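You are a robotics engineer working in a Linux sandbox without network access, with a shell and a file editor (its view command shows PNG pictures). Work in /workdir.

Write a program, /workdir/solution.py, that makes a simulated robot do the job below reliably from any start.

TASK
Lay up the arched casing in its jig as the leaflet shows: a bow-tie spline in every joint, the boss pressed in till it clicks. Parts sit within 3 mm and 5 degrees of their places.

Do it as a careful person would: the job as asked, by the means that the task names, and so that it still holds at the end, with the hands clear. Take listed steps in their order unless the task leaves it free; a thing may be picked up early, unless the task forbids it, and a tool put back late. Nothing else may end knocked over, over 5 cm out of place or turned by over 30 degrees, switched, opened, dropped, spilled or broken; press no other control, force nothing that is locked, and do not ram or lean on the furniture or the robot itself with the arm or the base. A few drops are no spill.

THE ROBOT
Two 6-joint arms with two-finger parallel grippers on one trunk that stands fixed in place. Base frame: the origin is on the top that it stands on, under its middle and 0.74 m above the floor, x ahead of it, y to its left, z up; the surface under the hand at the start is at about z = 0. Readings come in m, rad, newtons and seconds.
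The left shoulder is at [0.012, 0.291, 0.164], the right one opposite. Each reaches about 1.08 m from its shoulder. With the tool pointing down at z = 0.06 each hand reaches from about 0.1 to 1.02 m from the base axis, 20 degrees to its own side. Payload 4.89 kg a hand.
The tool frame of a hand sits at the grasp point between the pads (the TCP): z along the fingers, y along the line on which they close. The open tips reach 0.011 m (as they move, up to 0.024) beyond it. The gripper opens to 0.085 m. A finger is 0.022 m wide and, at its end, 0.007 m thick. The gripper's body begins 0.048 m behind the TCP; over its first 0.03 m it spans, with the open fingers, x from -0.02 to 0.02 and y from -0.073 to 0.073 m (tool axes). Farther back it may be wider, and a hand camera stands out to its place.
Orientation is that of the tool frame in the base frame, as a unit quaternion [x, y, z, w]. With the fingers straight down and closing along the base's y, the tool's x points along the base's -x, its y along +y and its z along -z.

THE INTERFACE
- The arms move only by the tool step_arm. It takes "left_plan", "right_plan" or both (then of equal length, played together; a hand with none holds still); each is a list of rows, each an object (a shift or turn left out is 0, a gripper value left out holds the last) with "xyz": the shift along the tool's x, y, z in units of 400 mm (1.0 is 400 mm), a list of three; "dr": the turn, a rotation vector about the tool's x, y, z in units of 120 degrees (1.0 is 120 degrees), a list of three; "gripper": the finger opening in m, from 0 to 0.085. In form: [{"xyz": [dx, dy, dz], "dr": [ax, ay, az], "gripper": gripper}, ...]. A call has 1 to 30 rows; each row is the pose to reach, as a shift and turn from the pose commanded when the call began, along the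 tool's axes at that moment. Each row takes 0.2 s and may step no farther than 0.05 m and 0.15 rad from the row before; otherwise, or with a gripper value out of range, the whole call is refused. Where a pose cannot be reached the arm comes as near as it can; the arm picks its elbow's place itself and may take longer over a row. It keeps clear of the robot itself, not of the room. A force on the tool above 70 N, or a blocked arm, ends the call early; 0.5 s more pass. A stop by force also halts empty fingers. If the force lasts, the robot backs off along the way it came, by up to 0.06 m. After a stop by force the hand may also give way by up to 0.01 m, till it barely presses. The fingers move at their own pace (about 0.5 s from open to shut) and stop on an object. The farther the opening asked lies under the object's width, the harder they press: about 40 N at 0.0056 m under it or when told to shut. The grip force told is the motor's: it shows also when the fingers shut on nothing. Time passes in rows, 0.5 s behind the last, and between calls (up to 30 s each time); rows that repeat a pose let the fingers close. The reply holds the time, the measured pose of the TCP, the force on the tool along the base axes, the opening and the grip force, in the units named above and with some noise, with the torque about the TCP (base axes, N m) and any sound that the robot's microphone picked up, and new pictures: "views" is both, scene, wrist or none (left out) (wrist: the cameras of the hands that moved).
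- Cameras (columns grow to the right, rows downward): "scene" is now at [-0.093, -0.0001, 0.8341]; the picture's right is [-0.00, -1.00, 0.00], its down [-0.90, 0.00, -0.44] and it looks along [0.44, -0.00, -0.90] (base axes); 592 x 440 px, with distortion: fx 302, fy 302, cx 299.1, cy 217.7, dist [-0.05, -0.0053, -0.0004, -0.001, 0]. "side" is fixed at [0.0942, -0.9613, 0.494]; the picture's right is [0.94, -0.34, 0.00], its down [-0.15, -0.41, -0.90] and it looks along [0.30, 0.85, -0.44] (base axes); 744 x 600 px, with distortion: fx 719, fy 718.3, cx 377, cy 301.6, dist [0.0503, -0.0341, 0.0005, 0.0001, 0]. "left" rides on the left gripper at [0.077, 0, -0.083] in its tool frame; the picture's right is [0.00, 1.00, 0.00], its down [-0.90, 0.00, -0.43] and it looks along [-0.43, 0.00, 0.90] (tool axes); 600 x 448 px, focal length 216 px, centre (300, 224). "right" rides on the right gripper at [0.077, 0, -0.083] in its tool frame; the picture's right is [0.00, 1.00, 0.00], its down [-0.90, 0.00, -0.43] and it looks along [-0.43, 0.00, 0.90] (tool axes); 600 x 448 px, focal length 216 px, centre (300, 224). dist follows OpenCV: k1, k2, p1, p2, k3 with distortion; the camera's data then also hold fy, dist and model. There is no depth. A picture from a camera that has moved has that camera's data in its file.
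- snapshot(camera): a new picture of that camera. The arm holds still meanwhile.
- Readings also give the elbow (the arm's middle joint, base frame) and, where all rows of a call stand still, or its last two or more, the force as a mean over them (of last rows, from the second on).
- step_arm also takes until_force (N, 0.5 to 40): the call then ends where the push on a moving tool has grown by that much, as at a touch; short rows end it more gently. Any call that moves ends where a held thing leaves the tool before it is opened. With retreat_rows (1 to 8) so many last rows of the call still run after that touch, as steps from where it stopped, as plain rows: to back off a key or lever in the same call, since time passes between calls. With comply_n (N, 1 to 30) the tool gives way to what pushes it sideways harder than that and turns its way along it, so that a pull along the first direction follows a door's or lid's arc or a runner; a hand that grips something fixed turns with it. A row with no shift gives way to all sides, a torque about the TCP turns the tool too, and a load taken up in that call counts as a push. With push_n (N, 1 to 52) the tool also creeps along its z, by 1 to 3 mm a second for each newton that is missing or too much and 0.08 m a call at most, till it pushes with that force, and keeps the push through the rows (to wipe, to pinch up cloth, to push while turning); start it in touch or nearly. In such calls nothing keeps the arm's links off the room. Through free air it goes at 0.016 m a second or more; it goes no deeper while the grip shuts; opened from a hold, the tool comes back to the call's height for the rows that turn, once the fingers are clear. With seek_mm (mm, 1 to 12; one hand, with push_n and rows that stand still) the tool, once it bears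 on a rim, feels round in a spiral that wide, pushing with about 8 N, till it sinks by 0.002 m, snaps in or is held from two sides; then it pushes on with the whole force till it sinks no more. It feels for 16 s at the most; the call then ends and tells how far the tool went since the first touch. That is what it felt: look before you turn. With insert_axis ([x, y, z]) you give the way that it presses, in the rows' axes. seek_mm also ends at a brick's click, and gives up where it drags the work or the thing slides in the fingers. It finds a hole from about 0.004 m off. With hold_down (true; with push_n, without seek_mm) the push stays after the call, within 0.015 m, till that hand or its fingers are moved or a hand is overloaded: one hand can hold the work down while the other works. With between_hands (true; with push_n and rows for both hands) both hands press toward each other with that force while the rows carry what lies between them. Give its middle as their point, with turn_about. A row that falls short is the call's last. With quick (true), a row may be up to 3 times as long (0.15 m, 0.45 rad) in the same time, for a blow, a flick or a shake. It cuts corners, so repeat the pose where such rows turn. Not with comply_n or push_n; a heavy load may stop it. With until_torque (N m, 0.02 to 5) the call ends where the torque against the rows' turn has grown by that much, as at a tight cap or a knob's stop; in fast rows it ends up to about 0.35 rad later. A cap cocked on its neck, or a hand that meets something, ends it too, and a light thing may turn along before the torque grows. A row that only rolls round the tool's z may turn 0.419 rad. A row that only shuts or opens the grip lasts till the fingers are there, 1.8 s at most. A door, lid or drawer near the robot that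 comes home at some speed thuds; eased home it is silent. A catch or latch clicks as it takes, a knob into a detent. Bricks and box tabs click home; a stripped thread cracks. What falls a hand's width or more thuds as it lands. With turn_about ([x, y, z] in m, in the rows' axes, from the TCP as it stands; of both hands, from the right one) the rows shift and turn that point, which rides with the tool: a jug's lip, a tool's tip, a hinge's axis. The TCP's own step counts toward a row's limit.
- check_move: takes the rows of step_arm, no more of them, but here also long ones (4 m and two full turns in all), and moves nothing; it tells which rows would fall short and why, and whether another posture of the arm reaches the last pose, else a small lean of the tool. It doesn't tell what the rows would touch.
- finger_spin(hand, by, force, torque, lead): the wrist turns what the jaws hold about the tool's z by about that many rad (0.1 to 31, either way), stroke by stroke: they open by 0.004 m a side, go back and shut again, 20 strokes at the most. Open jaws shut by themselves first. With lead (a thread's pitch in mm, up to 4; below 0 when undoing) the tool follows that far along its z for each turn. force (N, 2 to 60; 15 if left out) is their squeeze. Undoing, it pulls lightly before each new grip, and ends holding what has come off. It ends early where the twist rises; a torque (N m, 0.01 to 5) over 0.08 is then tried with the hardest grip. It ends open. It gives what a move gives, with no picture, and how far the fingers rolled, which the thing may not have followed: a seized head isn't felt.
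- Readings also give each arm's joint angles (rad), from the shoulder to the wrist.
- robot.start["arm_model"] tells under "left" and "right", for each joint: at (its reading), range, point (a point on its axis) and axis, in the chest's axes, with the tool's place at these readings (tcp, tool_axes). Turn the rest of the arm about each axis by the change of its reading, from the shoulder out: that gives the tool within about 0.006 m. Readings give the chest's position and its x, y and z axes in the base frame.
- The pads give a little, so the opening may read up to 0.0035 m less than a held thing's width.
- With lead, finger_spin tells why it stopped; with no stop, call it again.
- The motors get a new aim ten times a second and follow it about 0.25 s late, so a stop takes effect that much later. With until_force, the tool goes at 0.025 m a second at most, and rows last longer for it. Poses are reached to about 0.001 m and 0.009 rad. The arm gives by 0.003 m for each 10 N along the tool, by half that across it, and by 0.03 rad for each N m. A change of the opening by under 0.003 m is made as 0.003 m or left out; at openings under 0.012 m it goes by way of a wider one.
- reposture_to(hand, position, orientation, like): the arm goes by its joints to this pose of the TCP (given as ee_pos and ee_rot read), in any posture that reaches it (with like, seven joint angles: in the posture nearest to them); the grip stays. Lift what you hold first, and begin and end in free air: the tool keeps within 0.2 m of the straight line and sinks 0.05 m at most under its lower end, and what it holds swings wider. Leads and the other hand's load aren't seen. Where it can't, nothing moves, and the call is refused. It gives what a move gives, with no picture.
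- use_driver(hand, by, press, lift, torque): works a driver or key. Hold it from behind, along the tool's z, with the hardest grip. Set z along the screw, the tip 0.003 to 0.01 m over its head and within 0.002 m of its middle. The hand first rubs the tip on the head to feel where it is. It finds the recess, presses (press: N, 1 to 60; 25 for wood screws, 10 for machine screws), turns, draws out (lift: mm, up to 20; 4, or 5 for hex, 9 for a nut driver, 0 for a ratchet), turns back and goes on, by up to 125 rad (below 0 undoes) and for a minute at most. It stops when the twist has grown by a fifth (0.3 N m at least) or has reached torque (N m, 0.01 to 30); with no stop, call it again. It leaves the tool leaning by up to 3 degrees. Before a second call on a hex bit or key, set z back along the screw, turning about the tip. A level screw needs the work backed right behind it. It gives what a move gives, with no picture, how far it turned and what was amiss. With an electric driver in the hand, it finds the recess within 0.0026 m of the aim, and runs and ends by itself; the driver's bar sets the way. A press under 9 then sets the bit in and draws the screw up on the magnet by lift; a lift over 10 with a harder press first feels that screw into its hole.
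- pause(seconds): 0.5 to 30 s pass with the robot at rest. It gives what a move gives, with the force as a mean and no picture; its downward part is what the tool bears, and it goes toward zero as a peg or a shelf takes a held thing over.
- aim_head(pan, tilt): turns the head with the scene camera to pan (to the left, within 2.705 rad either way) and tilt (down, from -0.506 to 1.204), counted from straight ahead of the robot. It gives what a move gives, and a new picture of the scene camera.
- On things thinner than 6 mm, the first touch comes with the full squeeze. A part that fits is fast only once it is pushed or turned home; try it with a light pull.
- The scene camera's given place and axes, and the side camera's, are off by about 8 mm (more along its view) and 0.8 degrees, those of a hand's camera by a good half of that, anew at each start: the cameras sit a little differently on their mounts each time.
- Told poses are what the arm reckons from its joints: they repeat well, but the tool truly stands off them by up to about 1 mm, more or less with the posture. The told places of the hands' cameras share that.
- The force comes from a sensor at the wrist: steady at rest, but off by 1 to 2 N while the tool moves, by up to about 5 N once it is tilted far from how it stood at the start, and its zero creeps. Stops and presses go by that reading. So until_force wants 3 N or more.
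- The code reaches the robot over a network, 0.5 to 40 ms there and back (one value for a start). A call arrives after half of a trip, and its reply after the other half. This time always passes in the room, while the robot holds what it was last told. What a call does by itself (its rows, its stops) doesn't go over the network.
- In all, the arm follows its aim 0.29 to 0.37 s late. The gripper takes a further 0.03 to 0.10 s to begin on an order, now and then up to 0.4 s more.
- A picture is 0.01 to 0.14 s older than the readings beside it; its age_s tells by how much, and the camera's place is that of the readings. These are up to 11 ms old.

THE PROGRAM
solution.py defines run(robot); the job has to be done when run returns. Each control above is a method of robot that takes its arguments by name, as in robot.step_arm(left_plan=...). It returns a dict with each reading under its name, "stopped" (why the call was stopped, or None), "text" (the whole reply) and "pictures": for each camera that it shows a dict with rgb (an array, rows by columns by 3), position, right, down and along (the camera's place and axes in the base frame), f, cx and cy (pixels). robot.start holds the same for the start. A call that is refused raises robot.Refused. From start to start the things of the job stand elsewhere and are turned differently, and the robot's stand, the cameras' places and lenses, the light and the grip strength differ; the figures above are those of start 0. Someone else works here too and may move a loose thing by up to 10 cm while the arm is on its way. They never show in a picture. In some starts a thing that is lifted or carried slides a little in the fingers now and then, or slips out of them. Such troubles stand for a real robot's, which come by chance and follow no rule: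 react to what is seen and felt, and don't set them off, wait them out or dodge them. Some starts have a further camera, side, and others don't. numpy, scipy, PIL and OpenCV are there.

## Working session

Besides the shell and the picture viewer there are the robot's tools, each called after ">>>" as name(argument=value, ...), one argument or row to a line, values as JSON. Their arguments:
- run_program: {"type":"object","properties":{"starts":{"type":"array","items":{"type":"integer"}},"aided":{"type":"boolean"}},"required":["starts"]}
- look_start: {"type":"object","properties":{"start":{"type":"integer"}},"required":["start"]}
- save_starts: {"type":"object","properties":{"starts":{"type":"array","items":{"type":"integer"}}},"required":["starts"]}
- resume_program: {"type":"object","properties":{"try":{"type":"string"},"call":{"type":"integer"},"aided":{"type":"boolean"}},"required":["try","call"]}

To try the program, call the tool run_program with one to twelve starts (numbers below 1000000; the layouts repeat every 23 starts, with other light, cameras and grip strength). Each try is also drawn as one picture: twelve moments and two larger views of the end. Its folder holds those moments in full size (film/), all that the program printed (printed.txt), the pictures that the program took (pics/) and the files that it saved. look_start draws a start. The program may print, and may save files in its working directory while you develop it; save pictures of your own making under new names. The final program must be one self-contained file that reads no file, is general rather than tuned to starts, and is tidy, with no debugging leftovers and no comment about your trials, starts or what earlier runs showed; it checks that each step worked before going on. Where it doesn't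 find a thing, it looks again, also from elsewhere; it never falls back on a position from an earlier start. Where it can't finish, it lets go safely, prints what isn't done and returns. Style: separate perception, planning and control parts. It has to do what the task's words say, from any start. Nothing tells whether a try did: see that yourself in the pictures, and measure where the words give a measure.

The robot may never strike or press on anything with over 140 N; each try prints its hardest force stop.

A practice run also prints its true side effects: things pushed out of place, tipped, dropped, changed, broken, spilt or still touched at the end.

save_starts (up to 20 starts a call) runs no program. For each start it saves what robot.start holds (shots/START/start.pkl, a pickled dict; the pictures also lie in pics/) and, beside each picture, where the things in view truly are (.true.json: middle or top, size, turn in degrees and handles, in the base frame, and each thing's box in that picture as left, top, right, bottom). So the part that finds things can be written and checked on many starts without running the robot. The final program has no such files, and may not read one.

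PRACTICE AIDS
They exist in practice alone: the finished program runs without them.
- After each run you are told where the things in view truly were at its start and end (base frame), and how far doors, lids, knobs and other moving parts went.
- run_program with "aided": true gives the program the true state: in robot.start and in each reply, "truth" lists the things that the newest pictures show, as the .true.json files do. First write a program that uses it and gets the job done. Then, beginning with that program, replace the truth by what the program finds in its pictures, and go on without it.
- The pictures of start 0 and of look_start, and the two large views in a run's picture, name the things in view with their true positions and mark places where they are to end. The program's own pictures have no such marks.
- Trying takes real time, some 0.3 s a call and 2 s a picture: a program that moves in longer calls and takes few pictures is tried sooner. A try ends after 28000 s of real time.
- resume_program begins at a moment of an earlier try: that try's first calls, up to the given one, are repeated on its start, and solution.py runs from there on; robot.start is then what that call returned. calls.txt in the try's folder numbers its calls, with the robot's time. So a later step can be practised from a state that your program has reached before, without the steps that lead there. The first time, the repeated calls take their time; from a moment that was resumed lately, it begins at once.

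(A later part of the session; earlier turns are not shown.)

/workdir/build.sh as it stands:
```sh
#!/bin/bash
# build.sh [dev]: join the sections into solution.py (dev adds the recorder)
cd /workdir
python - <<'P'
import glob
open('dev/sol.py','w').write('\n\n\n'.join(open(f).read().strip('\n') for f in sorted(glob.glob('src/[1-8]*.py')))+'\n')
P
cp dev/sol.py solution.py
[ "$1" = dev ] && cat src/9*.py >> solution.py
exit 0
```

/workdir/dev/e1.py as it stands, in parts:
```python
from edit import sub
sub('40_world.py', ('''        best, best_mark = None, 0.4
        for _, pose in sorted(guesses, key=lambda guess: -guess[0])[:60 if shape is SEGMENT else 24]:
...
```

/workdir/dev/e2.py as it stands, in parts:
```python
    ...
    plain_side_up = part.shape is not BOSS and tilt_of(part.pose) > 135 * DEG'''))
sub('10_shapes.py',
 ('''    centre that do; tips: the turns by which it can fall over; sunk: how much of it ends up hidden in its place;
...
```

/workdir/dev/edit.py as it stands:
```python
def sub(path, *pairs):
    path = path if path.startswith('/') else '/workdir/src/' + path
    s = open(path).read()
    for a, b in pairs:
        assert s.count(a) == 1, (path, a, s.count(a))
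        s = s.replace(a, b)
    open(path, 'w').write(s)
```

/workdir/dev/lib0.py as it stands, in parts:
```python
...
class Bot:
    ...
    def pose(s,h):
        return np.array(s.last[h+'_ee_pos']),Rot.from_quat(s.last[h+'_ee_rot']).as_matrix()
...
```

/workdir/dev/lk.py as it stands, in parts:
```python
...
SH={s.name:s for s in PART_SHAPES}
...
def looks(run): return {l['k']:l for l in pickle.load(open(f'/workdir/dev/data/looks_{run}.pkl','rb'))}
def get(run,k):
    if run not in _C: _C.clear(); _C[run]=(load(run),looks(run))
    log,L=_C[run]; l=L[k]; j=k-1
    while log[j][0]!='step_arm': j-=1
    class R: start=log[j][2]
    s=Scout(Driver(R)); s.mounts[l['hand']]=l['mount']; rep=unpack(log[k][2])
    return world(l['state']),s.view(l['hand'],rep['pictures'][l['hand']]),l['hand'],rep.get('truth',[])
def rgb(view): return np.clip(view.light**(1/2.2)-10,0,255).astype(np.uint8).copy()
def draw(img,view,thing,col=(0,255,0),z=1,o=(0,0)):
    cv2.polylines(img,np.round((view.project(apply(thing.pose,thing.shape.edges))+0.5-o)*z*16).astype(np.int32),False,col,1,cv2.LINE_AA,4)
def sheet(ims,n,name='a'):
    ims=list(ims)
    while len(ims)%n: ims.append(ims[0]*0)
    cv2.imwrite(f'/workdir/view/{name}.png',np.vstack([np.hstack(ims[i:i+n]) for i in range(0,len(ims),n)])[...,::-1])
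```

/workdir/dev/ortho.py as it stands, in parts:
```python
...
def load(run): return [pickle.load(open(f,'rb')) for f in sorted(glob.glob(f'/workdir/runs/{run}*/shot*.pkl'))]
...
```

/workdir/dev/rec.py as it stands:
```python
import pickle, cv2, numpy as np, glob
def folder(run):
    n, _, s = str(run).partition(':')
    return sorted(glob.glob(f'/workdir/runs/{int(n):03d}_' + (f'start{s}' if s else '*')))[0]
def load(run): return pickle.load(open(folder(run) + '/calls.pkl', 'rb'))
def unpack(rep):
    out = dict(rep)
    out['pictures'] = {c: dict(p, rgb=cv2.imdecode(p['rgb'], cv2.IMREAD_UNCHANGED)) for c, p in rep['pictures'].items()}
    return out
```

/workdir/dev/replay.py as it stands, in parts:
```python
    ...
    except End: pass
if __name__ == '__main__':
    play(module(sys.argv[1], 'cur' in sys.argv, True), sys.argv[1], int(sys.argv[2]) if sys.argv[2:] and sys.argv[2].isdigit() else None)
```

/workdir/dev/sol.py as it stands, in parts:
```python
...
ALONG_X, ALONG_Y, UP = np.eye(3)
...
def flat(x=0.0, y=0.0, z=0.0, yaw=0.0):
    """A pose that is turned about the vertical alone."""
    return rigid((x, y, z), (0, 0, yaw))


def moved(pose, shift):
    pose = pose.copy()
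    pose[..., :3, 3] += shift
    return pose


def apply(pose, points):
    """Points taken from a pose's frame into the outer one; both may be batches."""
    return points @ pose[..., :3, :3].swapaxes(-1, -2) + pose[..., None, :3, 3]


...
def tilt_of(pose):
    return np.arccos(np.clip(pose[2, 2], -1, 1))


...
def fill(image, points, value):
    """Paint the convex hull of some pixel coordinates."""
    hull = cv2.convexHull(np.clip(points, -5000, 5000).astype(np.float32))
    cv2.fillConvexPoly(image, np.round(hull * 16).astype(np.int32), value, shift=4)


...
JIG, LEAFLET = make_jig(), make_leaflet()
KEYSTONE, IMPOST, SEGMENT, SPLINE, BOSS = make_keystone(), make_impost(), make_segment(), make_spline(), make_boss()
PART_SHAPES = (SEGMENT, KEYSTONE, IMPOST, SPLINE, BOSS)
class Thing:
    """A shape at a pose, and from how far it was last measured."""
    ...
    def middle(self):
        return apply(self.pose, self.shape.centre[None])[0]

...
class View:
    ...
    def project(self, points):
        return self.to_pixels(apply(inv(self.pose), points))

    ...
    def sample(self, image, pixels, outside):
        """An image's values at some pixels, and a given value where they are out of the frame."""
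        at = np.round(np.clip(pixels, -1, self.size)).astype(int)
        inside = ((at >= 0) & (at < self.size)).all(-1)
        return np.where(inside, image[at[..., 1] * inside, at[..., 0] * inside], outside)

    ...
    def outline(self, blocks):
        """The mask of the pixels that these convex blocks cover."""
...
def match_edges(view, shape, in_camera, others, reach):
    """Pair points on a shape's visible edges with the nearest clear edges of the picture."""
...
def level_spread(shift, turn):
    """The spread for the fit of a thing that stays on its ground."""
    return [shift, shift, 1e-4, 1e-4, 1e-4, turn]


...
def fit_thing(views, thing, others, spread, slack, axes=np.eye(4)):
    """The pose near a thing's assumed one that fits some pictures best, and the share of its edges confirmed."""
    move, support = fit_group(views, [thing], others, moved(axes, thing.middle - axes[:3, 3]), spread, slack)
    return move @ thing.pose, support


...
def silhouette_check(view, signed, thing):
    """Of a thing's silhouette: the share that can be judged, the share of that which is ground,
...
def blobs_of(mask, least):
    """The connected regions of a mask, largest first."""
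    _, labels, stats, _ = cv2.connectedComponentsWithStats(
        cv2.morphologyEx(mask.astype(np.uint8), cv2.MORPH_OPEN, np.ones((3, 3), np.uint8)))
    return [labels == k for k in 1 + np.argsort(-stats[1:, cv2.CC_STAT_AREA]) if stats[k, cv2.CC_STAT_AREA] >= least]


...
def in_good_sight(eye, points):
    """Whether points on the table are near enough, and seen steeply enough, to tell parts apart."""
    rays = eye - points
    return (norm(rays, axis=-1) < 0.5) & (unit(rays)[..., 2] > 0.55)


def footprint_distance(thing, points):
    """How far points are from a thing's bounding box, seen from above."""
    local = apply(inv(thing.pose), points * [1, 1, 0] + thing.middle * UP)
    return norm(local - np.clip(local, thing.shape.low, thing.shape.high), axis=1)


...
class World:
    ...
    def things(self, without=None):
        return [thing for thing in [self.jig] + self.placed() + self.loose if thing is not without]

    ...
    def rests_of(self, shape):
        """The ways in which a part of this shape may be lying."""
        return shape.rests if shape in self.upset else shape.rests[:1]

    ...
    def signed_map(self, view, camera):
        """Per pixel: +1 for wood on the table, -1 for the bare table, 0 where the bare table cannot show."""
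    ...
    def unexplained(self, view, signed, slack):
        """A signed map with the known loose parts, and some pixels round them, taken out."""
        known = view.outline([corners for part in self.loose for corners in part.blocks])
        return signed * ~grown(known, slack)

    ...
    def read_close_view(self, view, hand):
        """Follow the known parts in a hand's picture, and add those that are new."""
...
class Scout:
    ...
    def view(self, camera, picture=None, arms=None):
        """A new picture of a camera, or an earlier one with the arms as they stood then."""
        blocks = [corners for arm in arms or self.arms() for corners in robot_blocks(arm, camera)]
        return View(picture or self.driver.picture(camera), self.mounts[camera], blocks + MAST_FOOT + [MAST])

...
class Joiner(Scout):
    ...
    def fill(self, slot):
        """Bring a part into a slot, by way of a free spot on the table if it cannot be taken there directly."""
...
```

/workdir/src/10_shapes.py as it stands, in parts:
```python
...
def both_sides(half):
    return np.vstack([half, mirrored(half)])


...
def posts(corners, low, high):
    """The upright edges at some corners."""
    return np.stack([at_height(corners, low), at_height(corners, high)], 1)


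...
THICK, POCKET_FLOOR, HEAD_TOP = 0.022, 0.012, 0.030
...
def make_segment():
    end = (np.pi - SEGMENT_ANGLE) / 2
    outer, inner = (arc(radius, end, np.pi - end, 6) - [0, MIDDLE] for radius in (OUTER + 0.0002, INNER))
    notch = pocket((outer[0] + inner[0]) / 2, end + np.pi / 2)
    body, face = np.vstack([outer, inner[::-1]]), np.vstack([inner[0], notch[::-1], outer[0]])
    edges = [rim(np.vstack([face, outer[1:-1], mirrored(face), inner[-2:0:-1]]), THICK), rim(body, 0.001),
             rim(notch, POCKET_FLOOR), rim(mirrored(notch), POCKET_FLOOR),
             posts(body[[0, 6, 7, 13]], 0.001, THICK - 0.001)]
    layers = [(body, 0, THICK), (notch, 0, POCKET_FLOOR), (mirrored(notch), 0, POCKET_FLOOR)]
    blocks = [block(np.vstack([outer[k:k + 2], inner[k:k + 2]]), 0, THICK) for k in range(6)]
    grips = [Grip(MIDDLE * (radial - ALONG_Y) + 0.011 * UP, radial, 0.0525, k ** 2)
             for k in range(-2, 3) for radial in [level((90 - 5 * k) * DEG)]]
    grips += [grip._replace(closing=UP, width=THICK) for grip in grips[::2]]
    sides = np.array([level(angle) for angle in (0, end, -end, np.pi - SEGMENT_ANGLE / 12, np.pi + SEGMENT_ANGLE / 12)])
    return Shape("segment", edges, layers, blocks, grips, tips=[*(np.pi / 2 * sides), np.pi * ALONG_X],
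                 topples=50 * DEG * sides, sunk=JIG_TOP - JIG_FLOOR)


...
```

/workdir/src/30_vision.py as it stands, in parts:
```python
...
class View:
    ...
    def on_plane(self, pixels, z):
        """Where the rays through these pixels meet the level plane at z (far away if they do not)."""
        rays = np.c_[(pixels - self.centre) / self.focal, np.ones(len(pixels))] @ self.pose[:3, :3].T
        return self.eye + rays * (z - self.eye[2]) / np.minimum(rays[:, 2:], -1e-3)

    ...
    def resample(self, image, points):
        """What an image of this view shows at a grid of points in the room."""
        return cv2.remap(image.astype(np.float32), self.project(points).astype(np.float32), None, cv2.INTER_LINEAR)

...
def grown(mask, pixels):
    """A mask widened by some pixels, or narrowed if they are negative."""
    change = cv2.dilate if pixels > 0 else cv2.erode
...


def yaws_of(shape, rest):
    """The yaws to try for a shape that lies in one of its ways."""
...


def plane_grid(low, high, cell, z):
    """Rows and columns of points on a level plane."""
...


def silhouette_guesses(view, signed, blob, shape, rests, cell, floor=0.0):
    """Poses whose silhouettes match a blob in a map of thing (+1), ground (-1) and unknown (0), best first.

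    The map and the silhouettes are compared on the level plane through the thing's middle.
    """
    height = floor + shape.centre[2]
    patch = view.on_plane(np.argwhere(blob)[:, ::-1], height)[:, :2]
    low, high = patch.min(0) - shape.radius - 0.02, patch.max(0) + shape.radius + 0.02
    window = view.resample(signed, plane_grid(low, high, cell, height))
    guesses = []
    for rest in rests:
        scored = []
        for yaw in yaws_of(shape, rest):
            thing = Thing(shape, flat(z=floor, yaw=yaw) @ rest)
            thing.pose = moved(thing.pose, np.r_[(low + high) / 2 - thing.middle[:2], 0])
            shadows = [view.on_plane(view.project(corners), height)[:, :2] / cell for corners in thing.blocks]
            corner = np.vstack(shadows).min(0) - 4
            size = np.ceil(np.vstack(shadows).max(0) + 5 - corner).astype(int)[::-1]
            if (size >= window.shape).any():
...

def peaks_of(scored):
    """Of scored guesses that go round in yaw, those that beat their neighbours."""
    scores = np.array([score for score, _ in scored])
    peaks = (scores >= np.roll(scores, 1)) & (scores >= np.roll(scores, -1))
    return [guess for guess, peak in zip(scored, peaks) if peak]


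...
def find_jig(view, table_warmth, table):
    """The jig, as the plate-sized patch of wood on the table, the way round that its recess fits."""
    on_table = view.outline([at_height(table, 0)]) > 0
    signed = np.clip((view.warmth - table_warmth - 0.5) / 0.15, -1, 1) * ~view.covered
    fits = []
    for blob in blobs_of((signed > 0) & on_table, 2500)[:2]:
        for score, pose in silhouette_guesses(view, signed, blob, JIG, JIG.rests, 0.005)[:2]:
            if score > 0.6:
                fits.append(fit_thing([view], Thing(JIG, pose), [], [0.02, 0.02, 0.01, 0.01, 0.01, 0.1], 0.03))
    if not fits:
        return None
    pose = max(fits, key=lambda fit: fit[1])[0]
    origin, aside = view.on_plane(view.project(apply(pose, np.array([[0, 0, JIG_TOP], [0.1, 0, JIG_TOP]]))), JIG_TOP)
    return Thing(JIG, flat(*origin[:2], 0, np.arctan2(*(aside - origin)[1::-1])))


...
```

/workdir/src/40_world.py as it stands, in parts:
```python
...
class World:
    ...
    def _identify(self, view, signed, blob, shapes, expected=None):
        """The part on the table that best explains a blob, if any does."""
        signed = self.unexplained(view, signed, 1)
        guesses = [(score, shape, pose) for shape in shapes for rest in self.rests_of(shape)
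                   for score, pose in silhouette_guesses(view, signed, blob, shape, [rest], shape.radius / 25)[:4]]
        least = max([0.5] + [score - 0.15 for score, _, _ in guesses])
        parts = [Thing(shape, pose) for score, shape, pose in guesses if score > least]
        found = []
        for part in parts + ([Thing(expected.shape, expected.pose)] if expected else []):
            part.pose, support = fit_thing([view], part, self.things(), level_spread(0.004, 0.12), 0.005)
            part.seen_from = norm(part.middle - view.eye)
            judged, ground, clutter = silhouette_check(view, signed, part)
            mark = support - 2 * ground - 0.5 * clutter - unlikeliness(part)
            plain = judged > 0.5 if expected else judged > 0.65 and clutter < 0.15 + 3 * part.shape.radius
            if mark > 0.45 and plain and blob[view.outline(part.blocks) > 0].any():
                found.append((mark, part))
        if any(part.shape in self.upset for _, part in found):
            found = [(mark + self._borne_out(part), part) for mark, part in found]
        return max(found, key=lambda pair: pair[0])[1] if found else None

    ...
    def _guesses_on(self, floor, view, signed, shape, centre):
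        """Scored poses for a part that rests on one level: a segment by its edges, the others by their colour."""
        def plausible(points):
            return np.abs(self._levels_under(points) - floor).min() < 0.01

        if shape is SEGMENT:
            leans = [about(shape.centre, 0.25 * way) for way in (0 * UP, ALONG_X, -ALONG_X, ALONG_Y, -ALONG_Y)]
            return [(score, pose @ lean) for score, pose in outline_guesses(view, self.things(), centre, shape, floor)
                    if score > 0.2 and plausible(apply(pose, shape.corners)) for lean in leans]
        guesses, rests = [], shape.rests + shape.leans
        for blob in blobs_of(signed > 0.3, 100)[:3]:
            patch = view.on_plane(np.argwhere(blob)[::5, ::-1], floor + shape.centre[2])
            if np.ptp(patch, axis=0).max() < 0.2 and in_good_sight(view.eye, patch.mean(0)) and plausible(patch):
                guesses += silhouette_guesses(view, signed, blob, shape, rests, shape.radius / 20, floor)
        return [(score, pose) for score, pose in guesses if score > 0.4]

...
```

```bash
cd /workdir/dev; cat > t_odd.py <<'E'
"""Read stored looks afresh (odd parts taken off the map) and compare with the truth."""
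from lk import *
import collections
NAME={'curved casing segment':SEGMENT,'tapered keystone':KEYSTONE,'reeded impost block':IMPOST,'bow-tie spline':SPLINE,'round walnut boss':BOSS}
def true_up(t,goals):
    """The part's z axis, from the truth and the last goal near it."""
    if t['tilt']<20 or t['tilt']>160: return UP*np.cos(np.radians(t['tilt']))
    near=[g for n,g in goals if n==NAME[t['name']].name and norm(Thing(NAME[t['name']],g).middle-t['centre'])<0.035 and abs(np.degrees(tilt_of(g))-90)<5]
    if NAME[t['name']] is not SEGMENT: return None
    for g in near[::-1]:
        d=np.radians(t['yaw'])-np.arctan2(g[1,0],g[0,0])
        if np.cos(d)>0.8: return (flat(yaw=d)@g)[:3,2]
    return None
def run_all(runs,show=None,verbose=False):
  tally=collections.Counter()
  for run in runs:
    earlier=[]; L=looks(run); done=set()
    for k in L:
        w,v,h,t=get(run,k); w.earlier=list(earlier); earlier=earlier[-2:]+[v]
        ts=[x for x in t if x['name'] in NAME and x['centre'][2]<0.06 and footprint_distance(w.jig,np.array([x['centre']]))[0]>0.02 and in_good_sight(v.eye,np.array(x['centre'])) and not v.sample(v.covered,v.project(np.array([x['centre']])),True)[0]]
        odd=[x for x in ts if x['tilt']>20 and NAME[x['name']] in (SEGMENT,KEYSTONE,IMPOST)]
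        if not odd: continue
        w.upset|={SEGMENT,KEYSTONE,IMPOST}; w.loose=[p for p in w.loose if p.shape in (SPLINE,BOSS)]
        w.read_close_view(v,h)
        for x in ts:
            S=NAME[x['name']]
            if S in (SPLINE,BOSS): continue
            kind=f"{S.name} {'flat' if x['tilt']<20 else 'down' if x['tilt']>160 else 'side%d'%round(x['centre'][2]*100)}"
            ps=[p for p in w.loose if norm((p.middle-x['centre'])[:2])<0.03]; up=true_up(x,L[k].get('goals',[]))
            if not ps: res='missed'
            elif ps[0].shape is not S or abs(np.degrees(tilt_of(ps[0].pose))-x['tilt'])>20 or norm(ps[0].middle-x['centre'])>0.008: res='WRONG'
            elif up is None: res='ok?'
            else: res='ok' if ps[0].pose[:3,2]@up>0.8 else 'SIDE'
            tally[kind,res]+=1
            if verbose and res in verbose: print(run,k,kind,res,round(norm(v.eye-x['centre']),2),[(p.shape.name,round(np.degrees(tilt_of(p.pose)))) for p in ps],flush=True)
            if show is not None and res in verbose and x['tilt']>20:
                c=np.clip(v.project(np.array([x['centre']]))[0].astype(int),100,v.size-100); im=rgb(v)[c[1]-100:c[1]+100,c[0]-100:c[0]+100].copy()
                for p in ps: draw(im,v,p,o=c-100)
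                cv2.putText(im,f"{run}#{k} {res}",(2,12),0,0.4,(255,255,255)); show.append(im)
  for kind in sorted({k for k,_ in tally}): print(kind,{r:n for (k,r),n in tally.items() if k==kind})
if __name__=='__main__':
    show=[]; run_all(sys.argv[3:],show,sys.argv[2].split(','))
    if show: sheet(show[:30],6,sys.argv[1])
E
sleep 100; cat /tmp/g1.txt /tmp/g2.txt; timeout 450 python t_odd.py a missed 17:8 | tail -12
```

```text
17:8 522 segment side5 missed 0.25 []
17:8 541 segment side5 missed 0.27 []
17:8 580 segment side5 missed 0.26 []
17:8 602 segment side5 missed 0.18 []
17:8 631 segment side5 missed 0.19 []
17:8 636 segment side5 missed 0.19 []
impost flat {'ok': 9, 'missed': 2}
impost side2 {'ok?': 1}
keystone side4 {'ok?': 1, 'missed': 8}
segment down {'missed': 4, 'ok': 15, 'WRONG': 1}
segment flat {'ok': 4, 'missed': 9, 'WRONG': 1}
segment side5 {'missed': 22, 'SIDE': 2, 'ok': 3}
```

View /workdir/view/a.png

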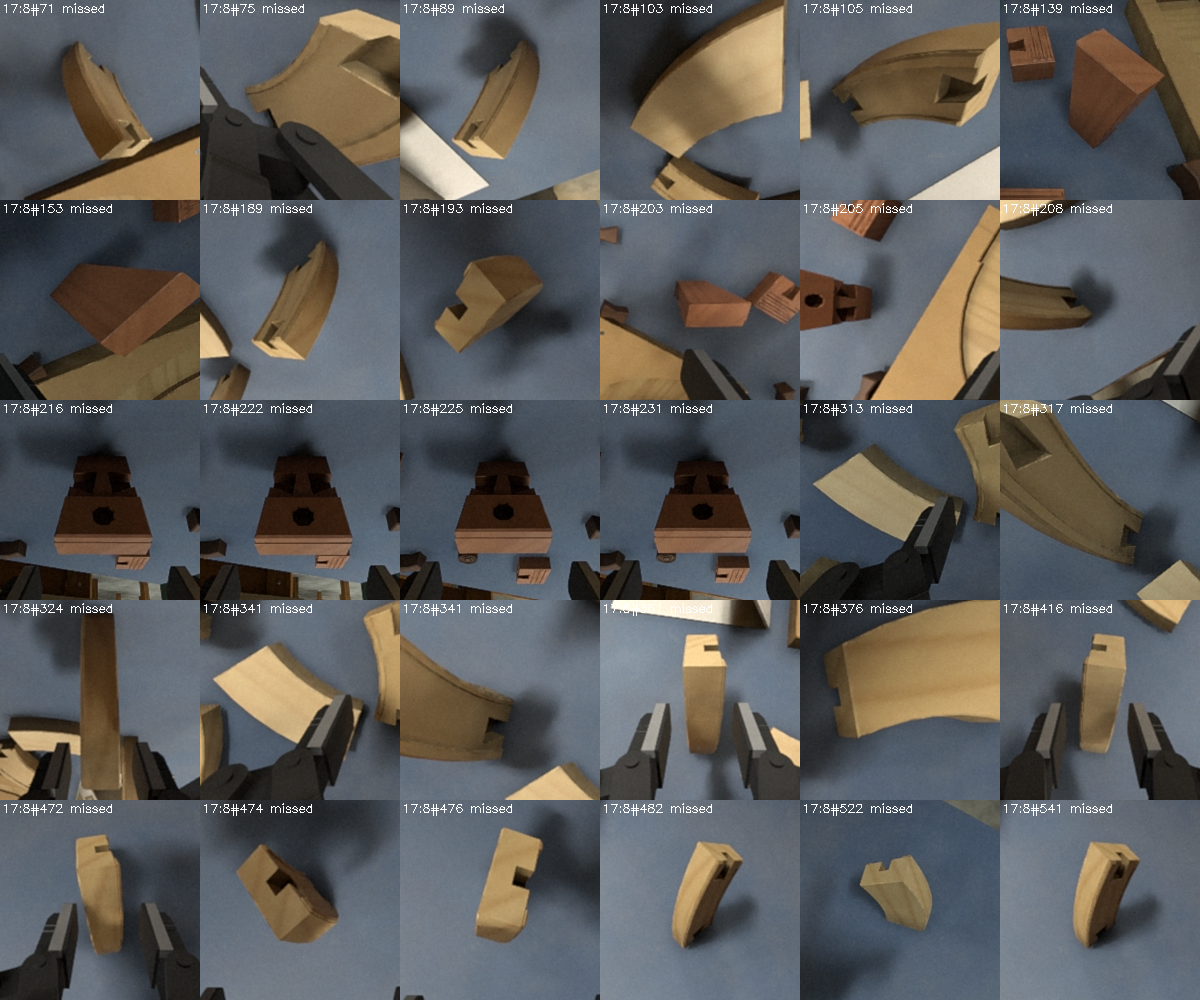

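```bash
cd /workdir/dev; cat /tmp/g1.txt /tmp/g2.txt; cat > e3.py <<'E'
from edit import sub
s=open('../src/30_vision.py').read()
a=s.index('def silhouette_guesses'); b=s.index('def peaks_of')
s=s[:a]+'''def silhouette_guesses(view, signed, blob, shape, rest, cell, floor=0.0):
    """Poses whose silhouettes match a blob in a map of thing (+1), ground (-1) and unknown (0), best first.

    The map and the silhouettes are compared on the level plane through the thing's middle.
    """
    height = floor + Thing(shape, rest).middle[2]
    patch = view.on_plane(np.argwhere(blob)[:, ::-1], height)[:, :2]
    low, high = patch.min(0) - shape.radius - 0.02, patch.max(0) + shape.radius + 0.02
    window = view.resample(signed, plane_grid(low, high, cell, height))

    def slid(pose):
        shadows = [view.on_plane(view.project(corners), height)[:, :2] / cell for corners in Thing(shape, pose).blocks]
        corner = np.vstack(shadows).min(0) - 4
        size = np.ceil(np.vstack(shadows).max(0) + 5 - corner).astype(int)[::-1]
        if (size >= window.shape).any():
            return 0.0, pose
        inside = np.zeros(size, np.uint8)
        for shadow in shadows:
            fill(inside, shadow - corner, 1)
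        ring, inside = grown(inside, 3) & (inside == 0), grown(inside, -1)
        template = (inside / inside.sum() - ring / ring.sum()).astype(np.float32) / 2
        _, score, _, best = cv2.minMaxLoc(cv2.matchTemplate(window, template, cv2.TM_CCORR))
        return score, moved(pose, np.r_[low + (best - corner) * cell, 0])

    poses = [flat(z=floor, yaw=yaw) @ rest for yaw in yaws_of(shape, rest)]
    scored = [slid(moved(pose, np.r_[(low + high) / 2 - Thing(shape, pose).middle[:2], 0])) for pose in poses]
    if height - floor > 0.02:
        # The silhouette of a tall thing changes with its place, so it is drawn once more where it was found.
        scored = [slid(pose) for _, pose in scored]
    return sorted(peaks_of(scored), key=lambda guess: -guess[0])


'''+s[b:]
open('../src/30_vision.py','w').write(s)
sub('30_vision.py',('blob, JIG, JIG.rests, 0.005)','blob, JIG, JIG.rests[0], 0.005)'))
sub('40_world.py',('blob, shape, [rest], shape.radius / 25)','blob, shape, rest, shape.radius / 25)'),
('''        guesses, rests = [], shape.rests + shape.leans
''','''        guesses = []
'''),
('''                guesses += silhouette_guesses(view, signed, blob, shape, rests, shape.radius / 20, floor)
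''','''                for rest in shape.rests + shape.leans:
                    guesses += silhouette_guesses(view, signed, blob, shape, rest, shape.radius / 20, floor)
'''))
E
python e3.py; ../build.sh dev; timeout 450 python t_odd.py a missed 17:8 | tail -6
```

```text
impost flat {'ok': 10, 'missed': 1}
impost side2 {'ok?': 1}
keystone side4 {'ok?': 3, 'missed': 5, 'WRONG': 1}
segment down {'missed': 4, 'ok': 15, 'WRONG': 1}
segment flat {'ok': 4, 'missed': 9, 'WRONG': 1}
segment side5 {'SIDE': 13, 'missed': 6, 'ok': 8}
```

View /workdir/view/a.png

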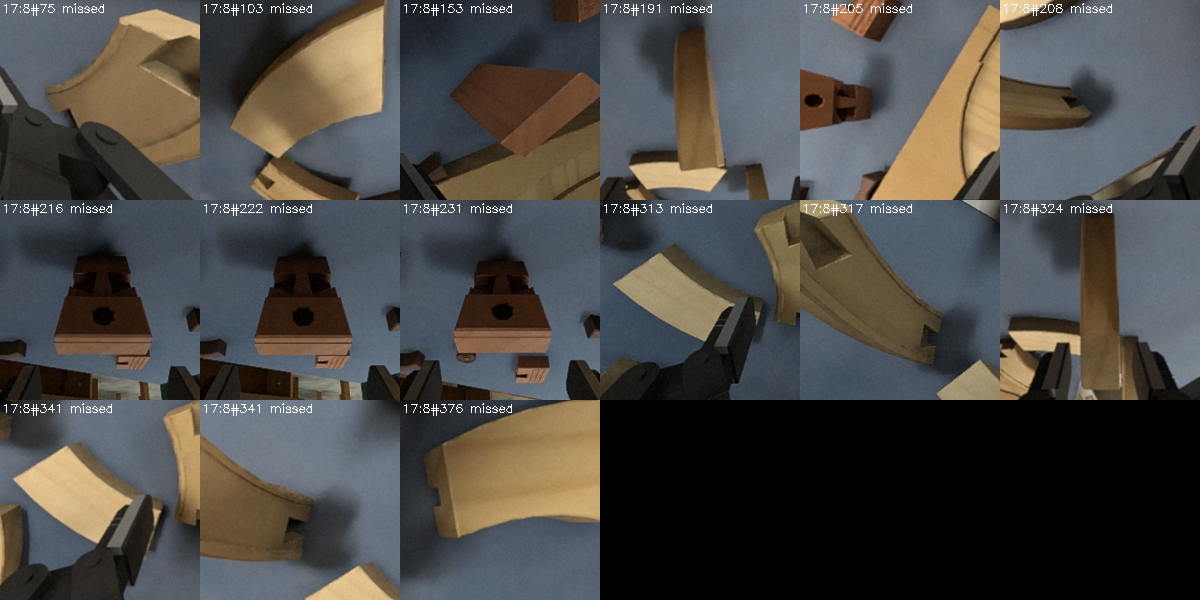

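```bash
cd /workdir/dev; cat /tmp/g1.txt /tmp/g2.txt; ps aux | grep grab | head -3; cat t_upset2.py; python - <<'E'
from edit import sub
sub('10_shapes.py',('''             posts(body[[0, 6, 7, 13]], 0.001, THICK - 0.001)]''','''             posts(both_sides(notch[[0, 3]]), POCKET_FLOOR, THICK - 0.001),
             posts(body[[0, 6, 7, 13]], 0.001, THICK - 0.001)]'''))
E
../build.sh dev
```

```text
The casing is laid up, and the boss is home.
17:0 137
The casing is laid up, and the boss is home.
17:5 118
agent     8162  0.0  0.0   4320  2648 ?        S    19:36   0:00 grep grab
from lk import *
import sys,collections
for run in sys.argv[1:]:
    n=0; bad=[]; earlier=[]
    for k in looks(run):
        w,v,h,t=get(run,k); w.earlier=earlier
        if not w.upset&{BOSS,SPLINE}: earlier=earlier[-2:]+[v]; continue
        w.loose=[p for p in w.loose if p.propped or p.shape not in w.upset or norm(p.middle-v.eye)>0.3]; old=list(w.loose)
        w.read_close_view(v,h); earlier=w.earlier
        for p in w.loose:
            if p.propped or not t or p in old or p.seen_from>0.3 or p.shape not in w.upset: continue
            tr=min(t,key=lambda x:norm(p.middle-x['centre'])); n+=tr['tilt']>10
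            f=(lambda a:min(a,180-a)) if p.shape is SPLINE else (lambda a:a)
            if p.shape.name not in tr['name'] or abs(f(np.degrees(tilt_of(p.pose)))-f(tr['tilt']))>20 or norm(p.middle-tr['centre'])>0.005:
                bad.append(f"#{k} {p.shape.name} tilt{np.degrees(tilt_of(p.pose)):.0f} true {tr['name'][:5]} {tr['tilt']} d{p.seen_from:.2f} err{norm(p.middle-tr['centre'])*1000:.0f}")
    print(run,n,'tipped;',len(bad),'\n   '.join(bad),flush=True)
```

```bash
cd /workdir/dev; cat > t_cands.py <<'E'
"""Store, for each recognised blob, all candidate poses with their measures and whether they are right."""
from t_odd import *
import sol
def measures(w,view,signed,blob,shapes):
    signed=w.unexplained(view,signed,1)
    guesses=[(score,shape,pose) for shape in shapes for rest in w.rests_of(shape) for score,pose in silhouette_guesses(view,signed,blob,shape,rest,shape.radius/25)[:4]]
    least=max([0.5]+[s-0.15 for s,_,_ in guesses]); out=[]
    def count(v,p,pose): return len(match_edges(v,p.shape,inv(v.pose)@pose,w.things(),2).points)
    for s,shape,pose in guesses:
        if s<=least: continue
        p=Thing(shape,pose); p.pose,sup=fit_thing([view],p,w.things(),level_spread(0.004,0.12),0.005)
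        j,g,c=silhouette_check(view,signed,p)
        if not (j>0.65 and c<0.15+3*shape.radius and sup-2*g-0.5*c>0.4 and blob[view.outline(p.blocks)>0].any()): continue
        e=[]
        for v in w.earlier:
            if in_good_sight(v.eye,p.middle):
                q,sv=fit_thing([v],p,w.things(),level_spread(0.001,0.05),0.003); e.append((sv,count(v,p,q)))
        out.append(dict(shape=shape.name,pose=p.pose,tilt=np.degrees(tilt_of(p.pose)),sup=sup,n=count(view,p,p.pose),g=g,c=c,e=e,sil=s))
    return out
for run in sys.argv[1:]:
    earlier=[]; L=looks(run); data=[]; seen=collections.Counter()
    for k in L:
        w,v,h,t=get(run,k); w.earlier=list(earlier); earlier=earlier[-2:]+[v]
        ts=[x for x in t if x['name'] in NAME and x['centre'][2]<0.06 and footprint_distance(w.jig,np.array([x['centre']]))[0]>0.015 and in_good_sight(v.eye,np.array(x['centre']))]
        w.upset=set(PART_SHAPES); signed=w.signed_map(v,h); loose=w.loose
        for x in ts:
            S=NAME[x['name']]; c=np.array(x['centre']); key=(x['name'],tuple(c.round(2)),x['tilt'])
            odd=20<x['tilt'] and not (S is SPLINE and x['tilt']>160)
            if seen[key]>=(10 if odd else 2) or norm(v.eye-c)>(0.5 if odd else 0.3): continue
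            w.loose=[p for p in loose if norm((p.middle-c)[:2])>0.025]
            px=v.project(c[None]); blobs=[b for b in blobs_of(w.unexplained(v,signed,3)>0.3,40) if v.sample(b,px,False)[0]]
            if not blobs: continue
            ext=np.ptp(v.on_plane(np.argwhere(blobs[0])[:,::-1],0.012),axis=0).max()
            if not 0.012<ext<0.3: continue
            cs=[m for m in measures(w,v,signed,blobs[0],[s for s in PART_SHAPES if s.radius<ext]) if norm((Thing(SH[m['shape']],m['pose']).middle-c)[:2])<0.05]
            up=true_up(x,L[k].get('goals',[])); f=(lambda a:min(a,180-a)) if S is SPLINE else (lambda a:a)
            for m in cs:
                p=Thing(SH[m['shape']],m['pose'])
                m['ok']=p.shape is S and abs(f(m['tilt'])-f(x['tilt']))<20 and norm(p.middle-c)<0.006 and (up is None or S is SPLINE or p.pose[:3,2]@up>0.8)
                if m['ok'] and S in (IMPOST,KEYSTONE,SEGMENT): m['ok']=bool(np.cos(np.radians(x['yaw'])-np.arctan2(p.pose[1,0],p.pose[0,0]))>0.9) or 60<x['tilt']<120 and S is not SEGMENT
            if cs: seen[key]+=1; data.append(dict(run=run,k=k,kind=f"{S.name} {'flat' if not odd else 'down' if x['tilt']>160 else 'side%d'%round(c[2]*100)}",cs=cs))
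    pickle.dump(data,open(f'data/cands_{run}.pkl','wb')); print(run,len(data),flush=True)
E
(python t_cands.py 12:12 12:14 12:16 12:19 13:0 13:3 13:7 13:12 13:16 13:20 15:30 15:31 15:33 > /tmp/t1.txt 2>&1 &); timeout 575 python t_cands.py 17:0 17:5 17:8; cat /tmp/t1.txt /tmp/g2.txt
```

```text
17:0 59
17:5 97
17:8 83
12:12 22
12:14 26
12:16 17
12:19 28
13:0 50
13:3 45
13:7 29
13:12 55
13:16 27
13:20 30
The casing is laid up, and the boss is home.
17:3 194
```

```bash
cd /workdir/dev; timeout 500 python t_cands.py 17:3; cat /tmp/t1.txt | tail -3; cat > t_rank.py <<'E'
import pickle,glob,collections,numpy as np
D=[d for f in sorted(glob.glob('data/cands_*.pkl')) for d in pickle.load(open(f,'rb'))]
def unl(m,a=0.08,b=0.12): return a*(m['tilt']>20)+b*(m['tilt']>135 and m['shape']!='boss')
def mark(m,a=.08,b=.12): return m['sup']-2*m['g']-0.5*m['c']-unl(m,a,b)
def test(name,key,gate,show=False):
    T=collections.defaultdict(collections.Counter)
    for d in D:
        cs=[m for m in d['cs'] if gate(m)]
        r='none' if not cs else 'ok' if max(cs,key=key)['ok'] else 'bad' if any(m['ok'] for m in cs) else 'nocand'
        T[d['kind']][r]+=1
        if show and r in('bad','nocand'): print('   ',d['run'],d['k'],d['kind'],r,[(m['shape'][:3],round(m['tilt']),int(m['ok']),round(key(m),1)) for m in sorted(cs,key=key)[::-1][:4]])
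    tot=sum(T.values(),collections.Counter())
    print(name,dict(tot),'|',' '.join(f"{k}:{v['bad']}+{v['nocand']}/{sum(v.values())}" for k,v in sorted(T.items()) if v['bad']+v['nocand']))
if __name__=='__main__':
  print(collections.Counter(d['kind'] for d in D))
  test('old',lambda m:mark(m)+sum(s for s,_ in m['e']),lambda m:mark(m)>0.45)
  for c in (0.3,0.4,0.5,0.6):
    for a,b in ((0,0),(0.04,0),(0.08,0),(0.04,0.06)):
        test(f'c{c} a{a} b{b}',lambda m:m['n']*(mark(m,a,b)-c)+sum(n*(s-c) for s,n in m['e']),lambda m:mark(m,a,b)>0.45)
E
python t_rank.py | cut -c1-330
```

```text
17:3 43
13:20 30
15:30 44
15:31 34
Counter({'spline flat': 191, 'segment flat': 188, 'segment side5': 74, 'impost flat': 64, 'segment down': 42, 'boss flat': 37, 'keystone flat': 28, 'boss side1': 21, 'boss down': 19, 'segment side3': 10, 'keystone side4': 9, 'impost side2': 3, 'spline side1': 2, 'boss side2': 1})
old {'ok': 644, 'bad': 22, 'none': 17, 'nocand': 6} | boss down:1+0/19 boss side1:3+2/21 segment flat:4+1/188 segment side3:3+0/10 segment side5:10+2/74 spline flat:1+1/191
c0.3 a0 b0 {'ok': 619, 'bad': 54, 'none': 9, 'nocand': 7} | boss down:1+0/19 boss flat:4+0/37 boss side1:0+2/21 impost flat:3+0/64 keystone side4:0+1/9 segment down:20+0/42 segment flat:7+1/188 segment side3:6+1/10 segment side5:12+1/74 spline flat:1+1/191
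c0.3 a0.04 b0 {'ok': 623, 'bad': 48, 'none': 10, 'nocand': 8} | boss down:1+0/19 boss flat:1+0/37 boss side1:1+2/21 impost flat:1+0/64 keystone side4:0+1/9 segment down:21+0/42 segment flat:5+1/188 segment side3:5+1/10 segment side5:12+2/74 spline flat:1+1/191
c0.3 a0.08 b0 {'ok': 624, 'none': 14, 'nocand': 6, 'bad': 45} | boss down:2+0/19 boss flat:1+0/37 boss side1:2+2/21 impost flat:1+0/64 segment down:21+0/42 segment flat:3+1/188 segment side3:4+0/10 segment side5:10+2/74 spline flat:1+1/191
c0.3 a0.04 b0.06 {'ok': 625, 'none': 11, 'nocand': 8, 'bad': 45} | boss down:1+0/19 boss flat:1+0/37 boss side1:1+2/21 keystone side4:0+1/9 segment down:21+0/42 segment flat:3+1/188 segment side3:5+1/10 segment side5:12+2/74 spline flat:1+1/191
c0.4 a0 b0 {'ok': 612, 'bad': 61, 'none': 9, 'nocand': 7} | boss down:1+0/19 boss flat:6+0/37 boss side1:1+2/21 impost flat:4+0/64 keystone side4:0+1/9 segment down:10+0/42 segment flat:23+1/188 segment side3:5+1/10 segment side5:10+1/74 spline flat:1+1/191
c0.4 a0.04 b0 {'ok': 618, 'bad': 53, 'none': 10, 'nocand': 8} | boss down:1+0/19 boss flat:1+0/37 boss side1:2+2/21 impost flat:2+0/64 keystone side4:0+1/9 segment down:14+0/42 segment flat:21+1/188 segment side3:4+1/10 segment side5:7+2/74 spline flat:1+1/191
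c0.4 a0.08 b0 {'ok': 619, 'bad': 50, 'none': 14, 'nocand': 6} | boss down:2+0/19 boss side1:2+2/21 impost flat:1+0/64 segment down:15+0/42 segment flat:19+1/188 segment side3:4+0/10 segment side5:6+2/74 spline flat:1+1/191
c0.4 a0.04 b0.06 {'ok': 620, 'bad': 50, 'none': 11, 'nocand': 8} | boss down:1+0/19 boss flat:1+0/37 boss side1:2+2/21 keystone side4:0+1/9 segment down:15+0/42 segment flat:19+1/188 segment side3:4+1/10 segment side5:7+2/74 spline flat:1+1/191
c0.5 a0 b0 {'ok': 604, 'bad': 69, 'none': 9, 'nocand': 7} | boss down:2+0/19 boss flat:5+0/37 boss side1:1+2/21 impost flat:5+0/64 keystone side4:0+1/9 segment flat:44+1/188 segment side3:4+1/10 segment side5:7+1/74 spline flat:1+1/191
c0.5 a0.04 b0 {'ok': 607, 'bad': 64, 'none': 10, 'nocand': 8} | boss down:1+0/19 boss flat:4+0/37 boss side1:3+2/21 impost flat:3+0/64 keystone side4:0+1/9 segment flat:43+1/188 segment side3:3+1/10 segment side5:6+2/74 spline flat:1+1/191
c0.5 a0.08 b0 {'ok': 605, 'bad': 64, 'none': 14, 'nocand': 6} | boss down:2+0/19 boss flat:1+0/37 boss side1:4+2/21 impost flat:2+0/64 segment down:5+0/42 segment flat:39+1/188 segment side3:3+0/10 segment side5:7+2/74 spline flat:1+1/191
c0.5 a0.04 b0.06 {'ok': 608, 'bad': 62, 'none': 11, 'nocand': 8} | boss down:1+0/19 boss flat:4+0/37 boss side1:3+2/21 impost flat:1+0/64 keystone side4:0+1/9 segment down:5+0/42 segment flat:38+1/188 segment side3:3+1/10 segment side5:6+2/74 spline flat:1+1/191
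c0.6 a0 b0 {'ok': 568, 'bad': 105, 'none': 9, 'nocand': 7} | boss down:4+0/19 boss flat:5+0/37 boss side1:2+2/21 impost flat:6+0/64 keystone flat:1+0/28 keystone side4:0+1/9 segment flat:75+1/188 segment side3:2+1/10 segment side5:9+1/74 spline flat:1+1/191
c0.6 a0.04 b0 {'ok': 575, 'bad': 96, 'none': 10, 'nocand': 8} | boss down:3+0/19 boss flat:4+0/37 boss side1:2+2/21 impost flat:3+0/64 keystone side4:0+1/9 segment flat:71+1/188 segment side3:3+1/10 segment side5:9+2/74 spline flat:1+1/191
c0.6 a0.08 b0 {'ok': 575, 'bad': 94, 'none': 14, 'nocand': 6} | boss down:3+0/19 boss flat:3+0/37 boss side1:4+2/21 impost flat:3+0/64 segment flat:68+1/188 segment side3:3+0/10 segment side5:9+2/74 spline flat:1+1/191
c0.6 a0.04 b0.06 {'ok': 584, 'bad': 86, 'none': 11, 'nocand': 8} | boss down:3+0/19 boss flat:4+0/37 boss side1:2+2/21 impost flat:1+0/64 keystone side4:0+1/9 segment flat:63+1/188 segment side3:3+1/10 segment side5:9+2/74 spline flat:1+1/191
```

```bash
cd /workdir/dev; cat > t_recall.py <<'E'
from lk import *
import glob
def recall(view,thing,others):
    m=match_edges(view,thing.shape,inv(view.pose)@thing.pose,others,2)
    region=grown(view.outline(thing.blocks),2)&~view.covered
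    drawn=np.ones(region.shape,np.uint8)
    px=np.round(view.project(apply(thing.pose,m.points))).astype(int); drawn[px[:,1],px[:,0]]=0
    dist=cv2.distanceTransform(drawn,cv2.DIST_L2,3)[region]
    g=norm(np.stack(np.gradient(view.colour,axis=(0,1))),axis=(0,3))[region]
    out=[]
    for lo,hi in ((0.04,0.12),(0.08,0.2),(0.03,0.3)):
        wgt=np.clip((g-lo)/(hi-lo),0,1)
        out+=[(wgt*(dist<r)).sum()/max(wgt.sum(),1e-6) for r in (2.5,3.5)]
    return np.array(out)
for run in sys.argv[1:]:
    fn=f'data/cands_{run}.pkl'; D=pickle.load(open(fn,'rb')); ks=list(looks(run))
    for d in D:
        w,v,h,t=get(run,d['k']); i=ks.index(d['k']); earlier=[get(run,j)[1] for j in ks[max(0,i-3):i]]
        for m in d['cs']:
            p=Thing(SH[m['shape']],m['pose']); others=[o for o in w.things() if norm((o.middle-p.middle)[:2])>0.025 or o is w.jig]
            m['r']=recall(v,p,others); m['er']=[]
            for e in earlier:
                if in_good_sight(e.eye,p.middle):
                    q,_=fit_thing([e],p,others,level_spread(0.001,0.05),0.003); m['er'].append(recall(e,Thing(p.shape,q),others))
    pickle.dump(D,open(fn,'wb'))
E
(python t_recall.py 12:12 12:14 12:16 12:19 13:0 13:3 13:7 13:12 13:16 13:20 15:30 15:31 > /tmp/t1.txt 2>&1 &); timeout 575 python t_recall.py 17:0 17:5 17:8 17:3 15:33; cat /tmp/t1.txt; sleep 45; pgrep -f t_recall
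```

```text
(no output)
```

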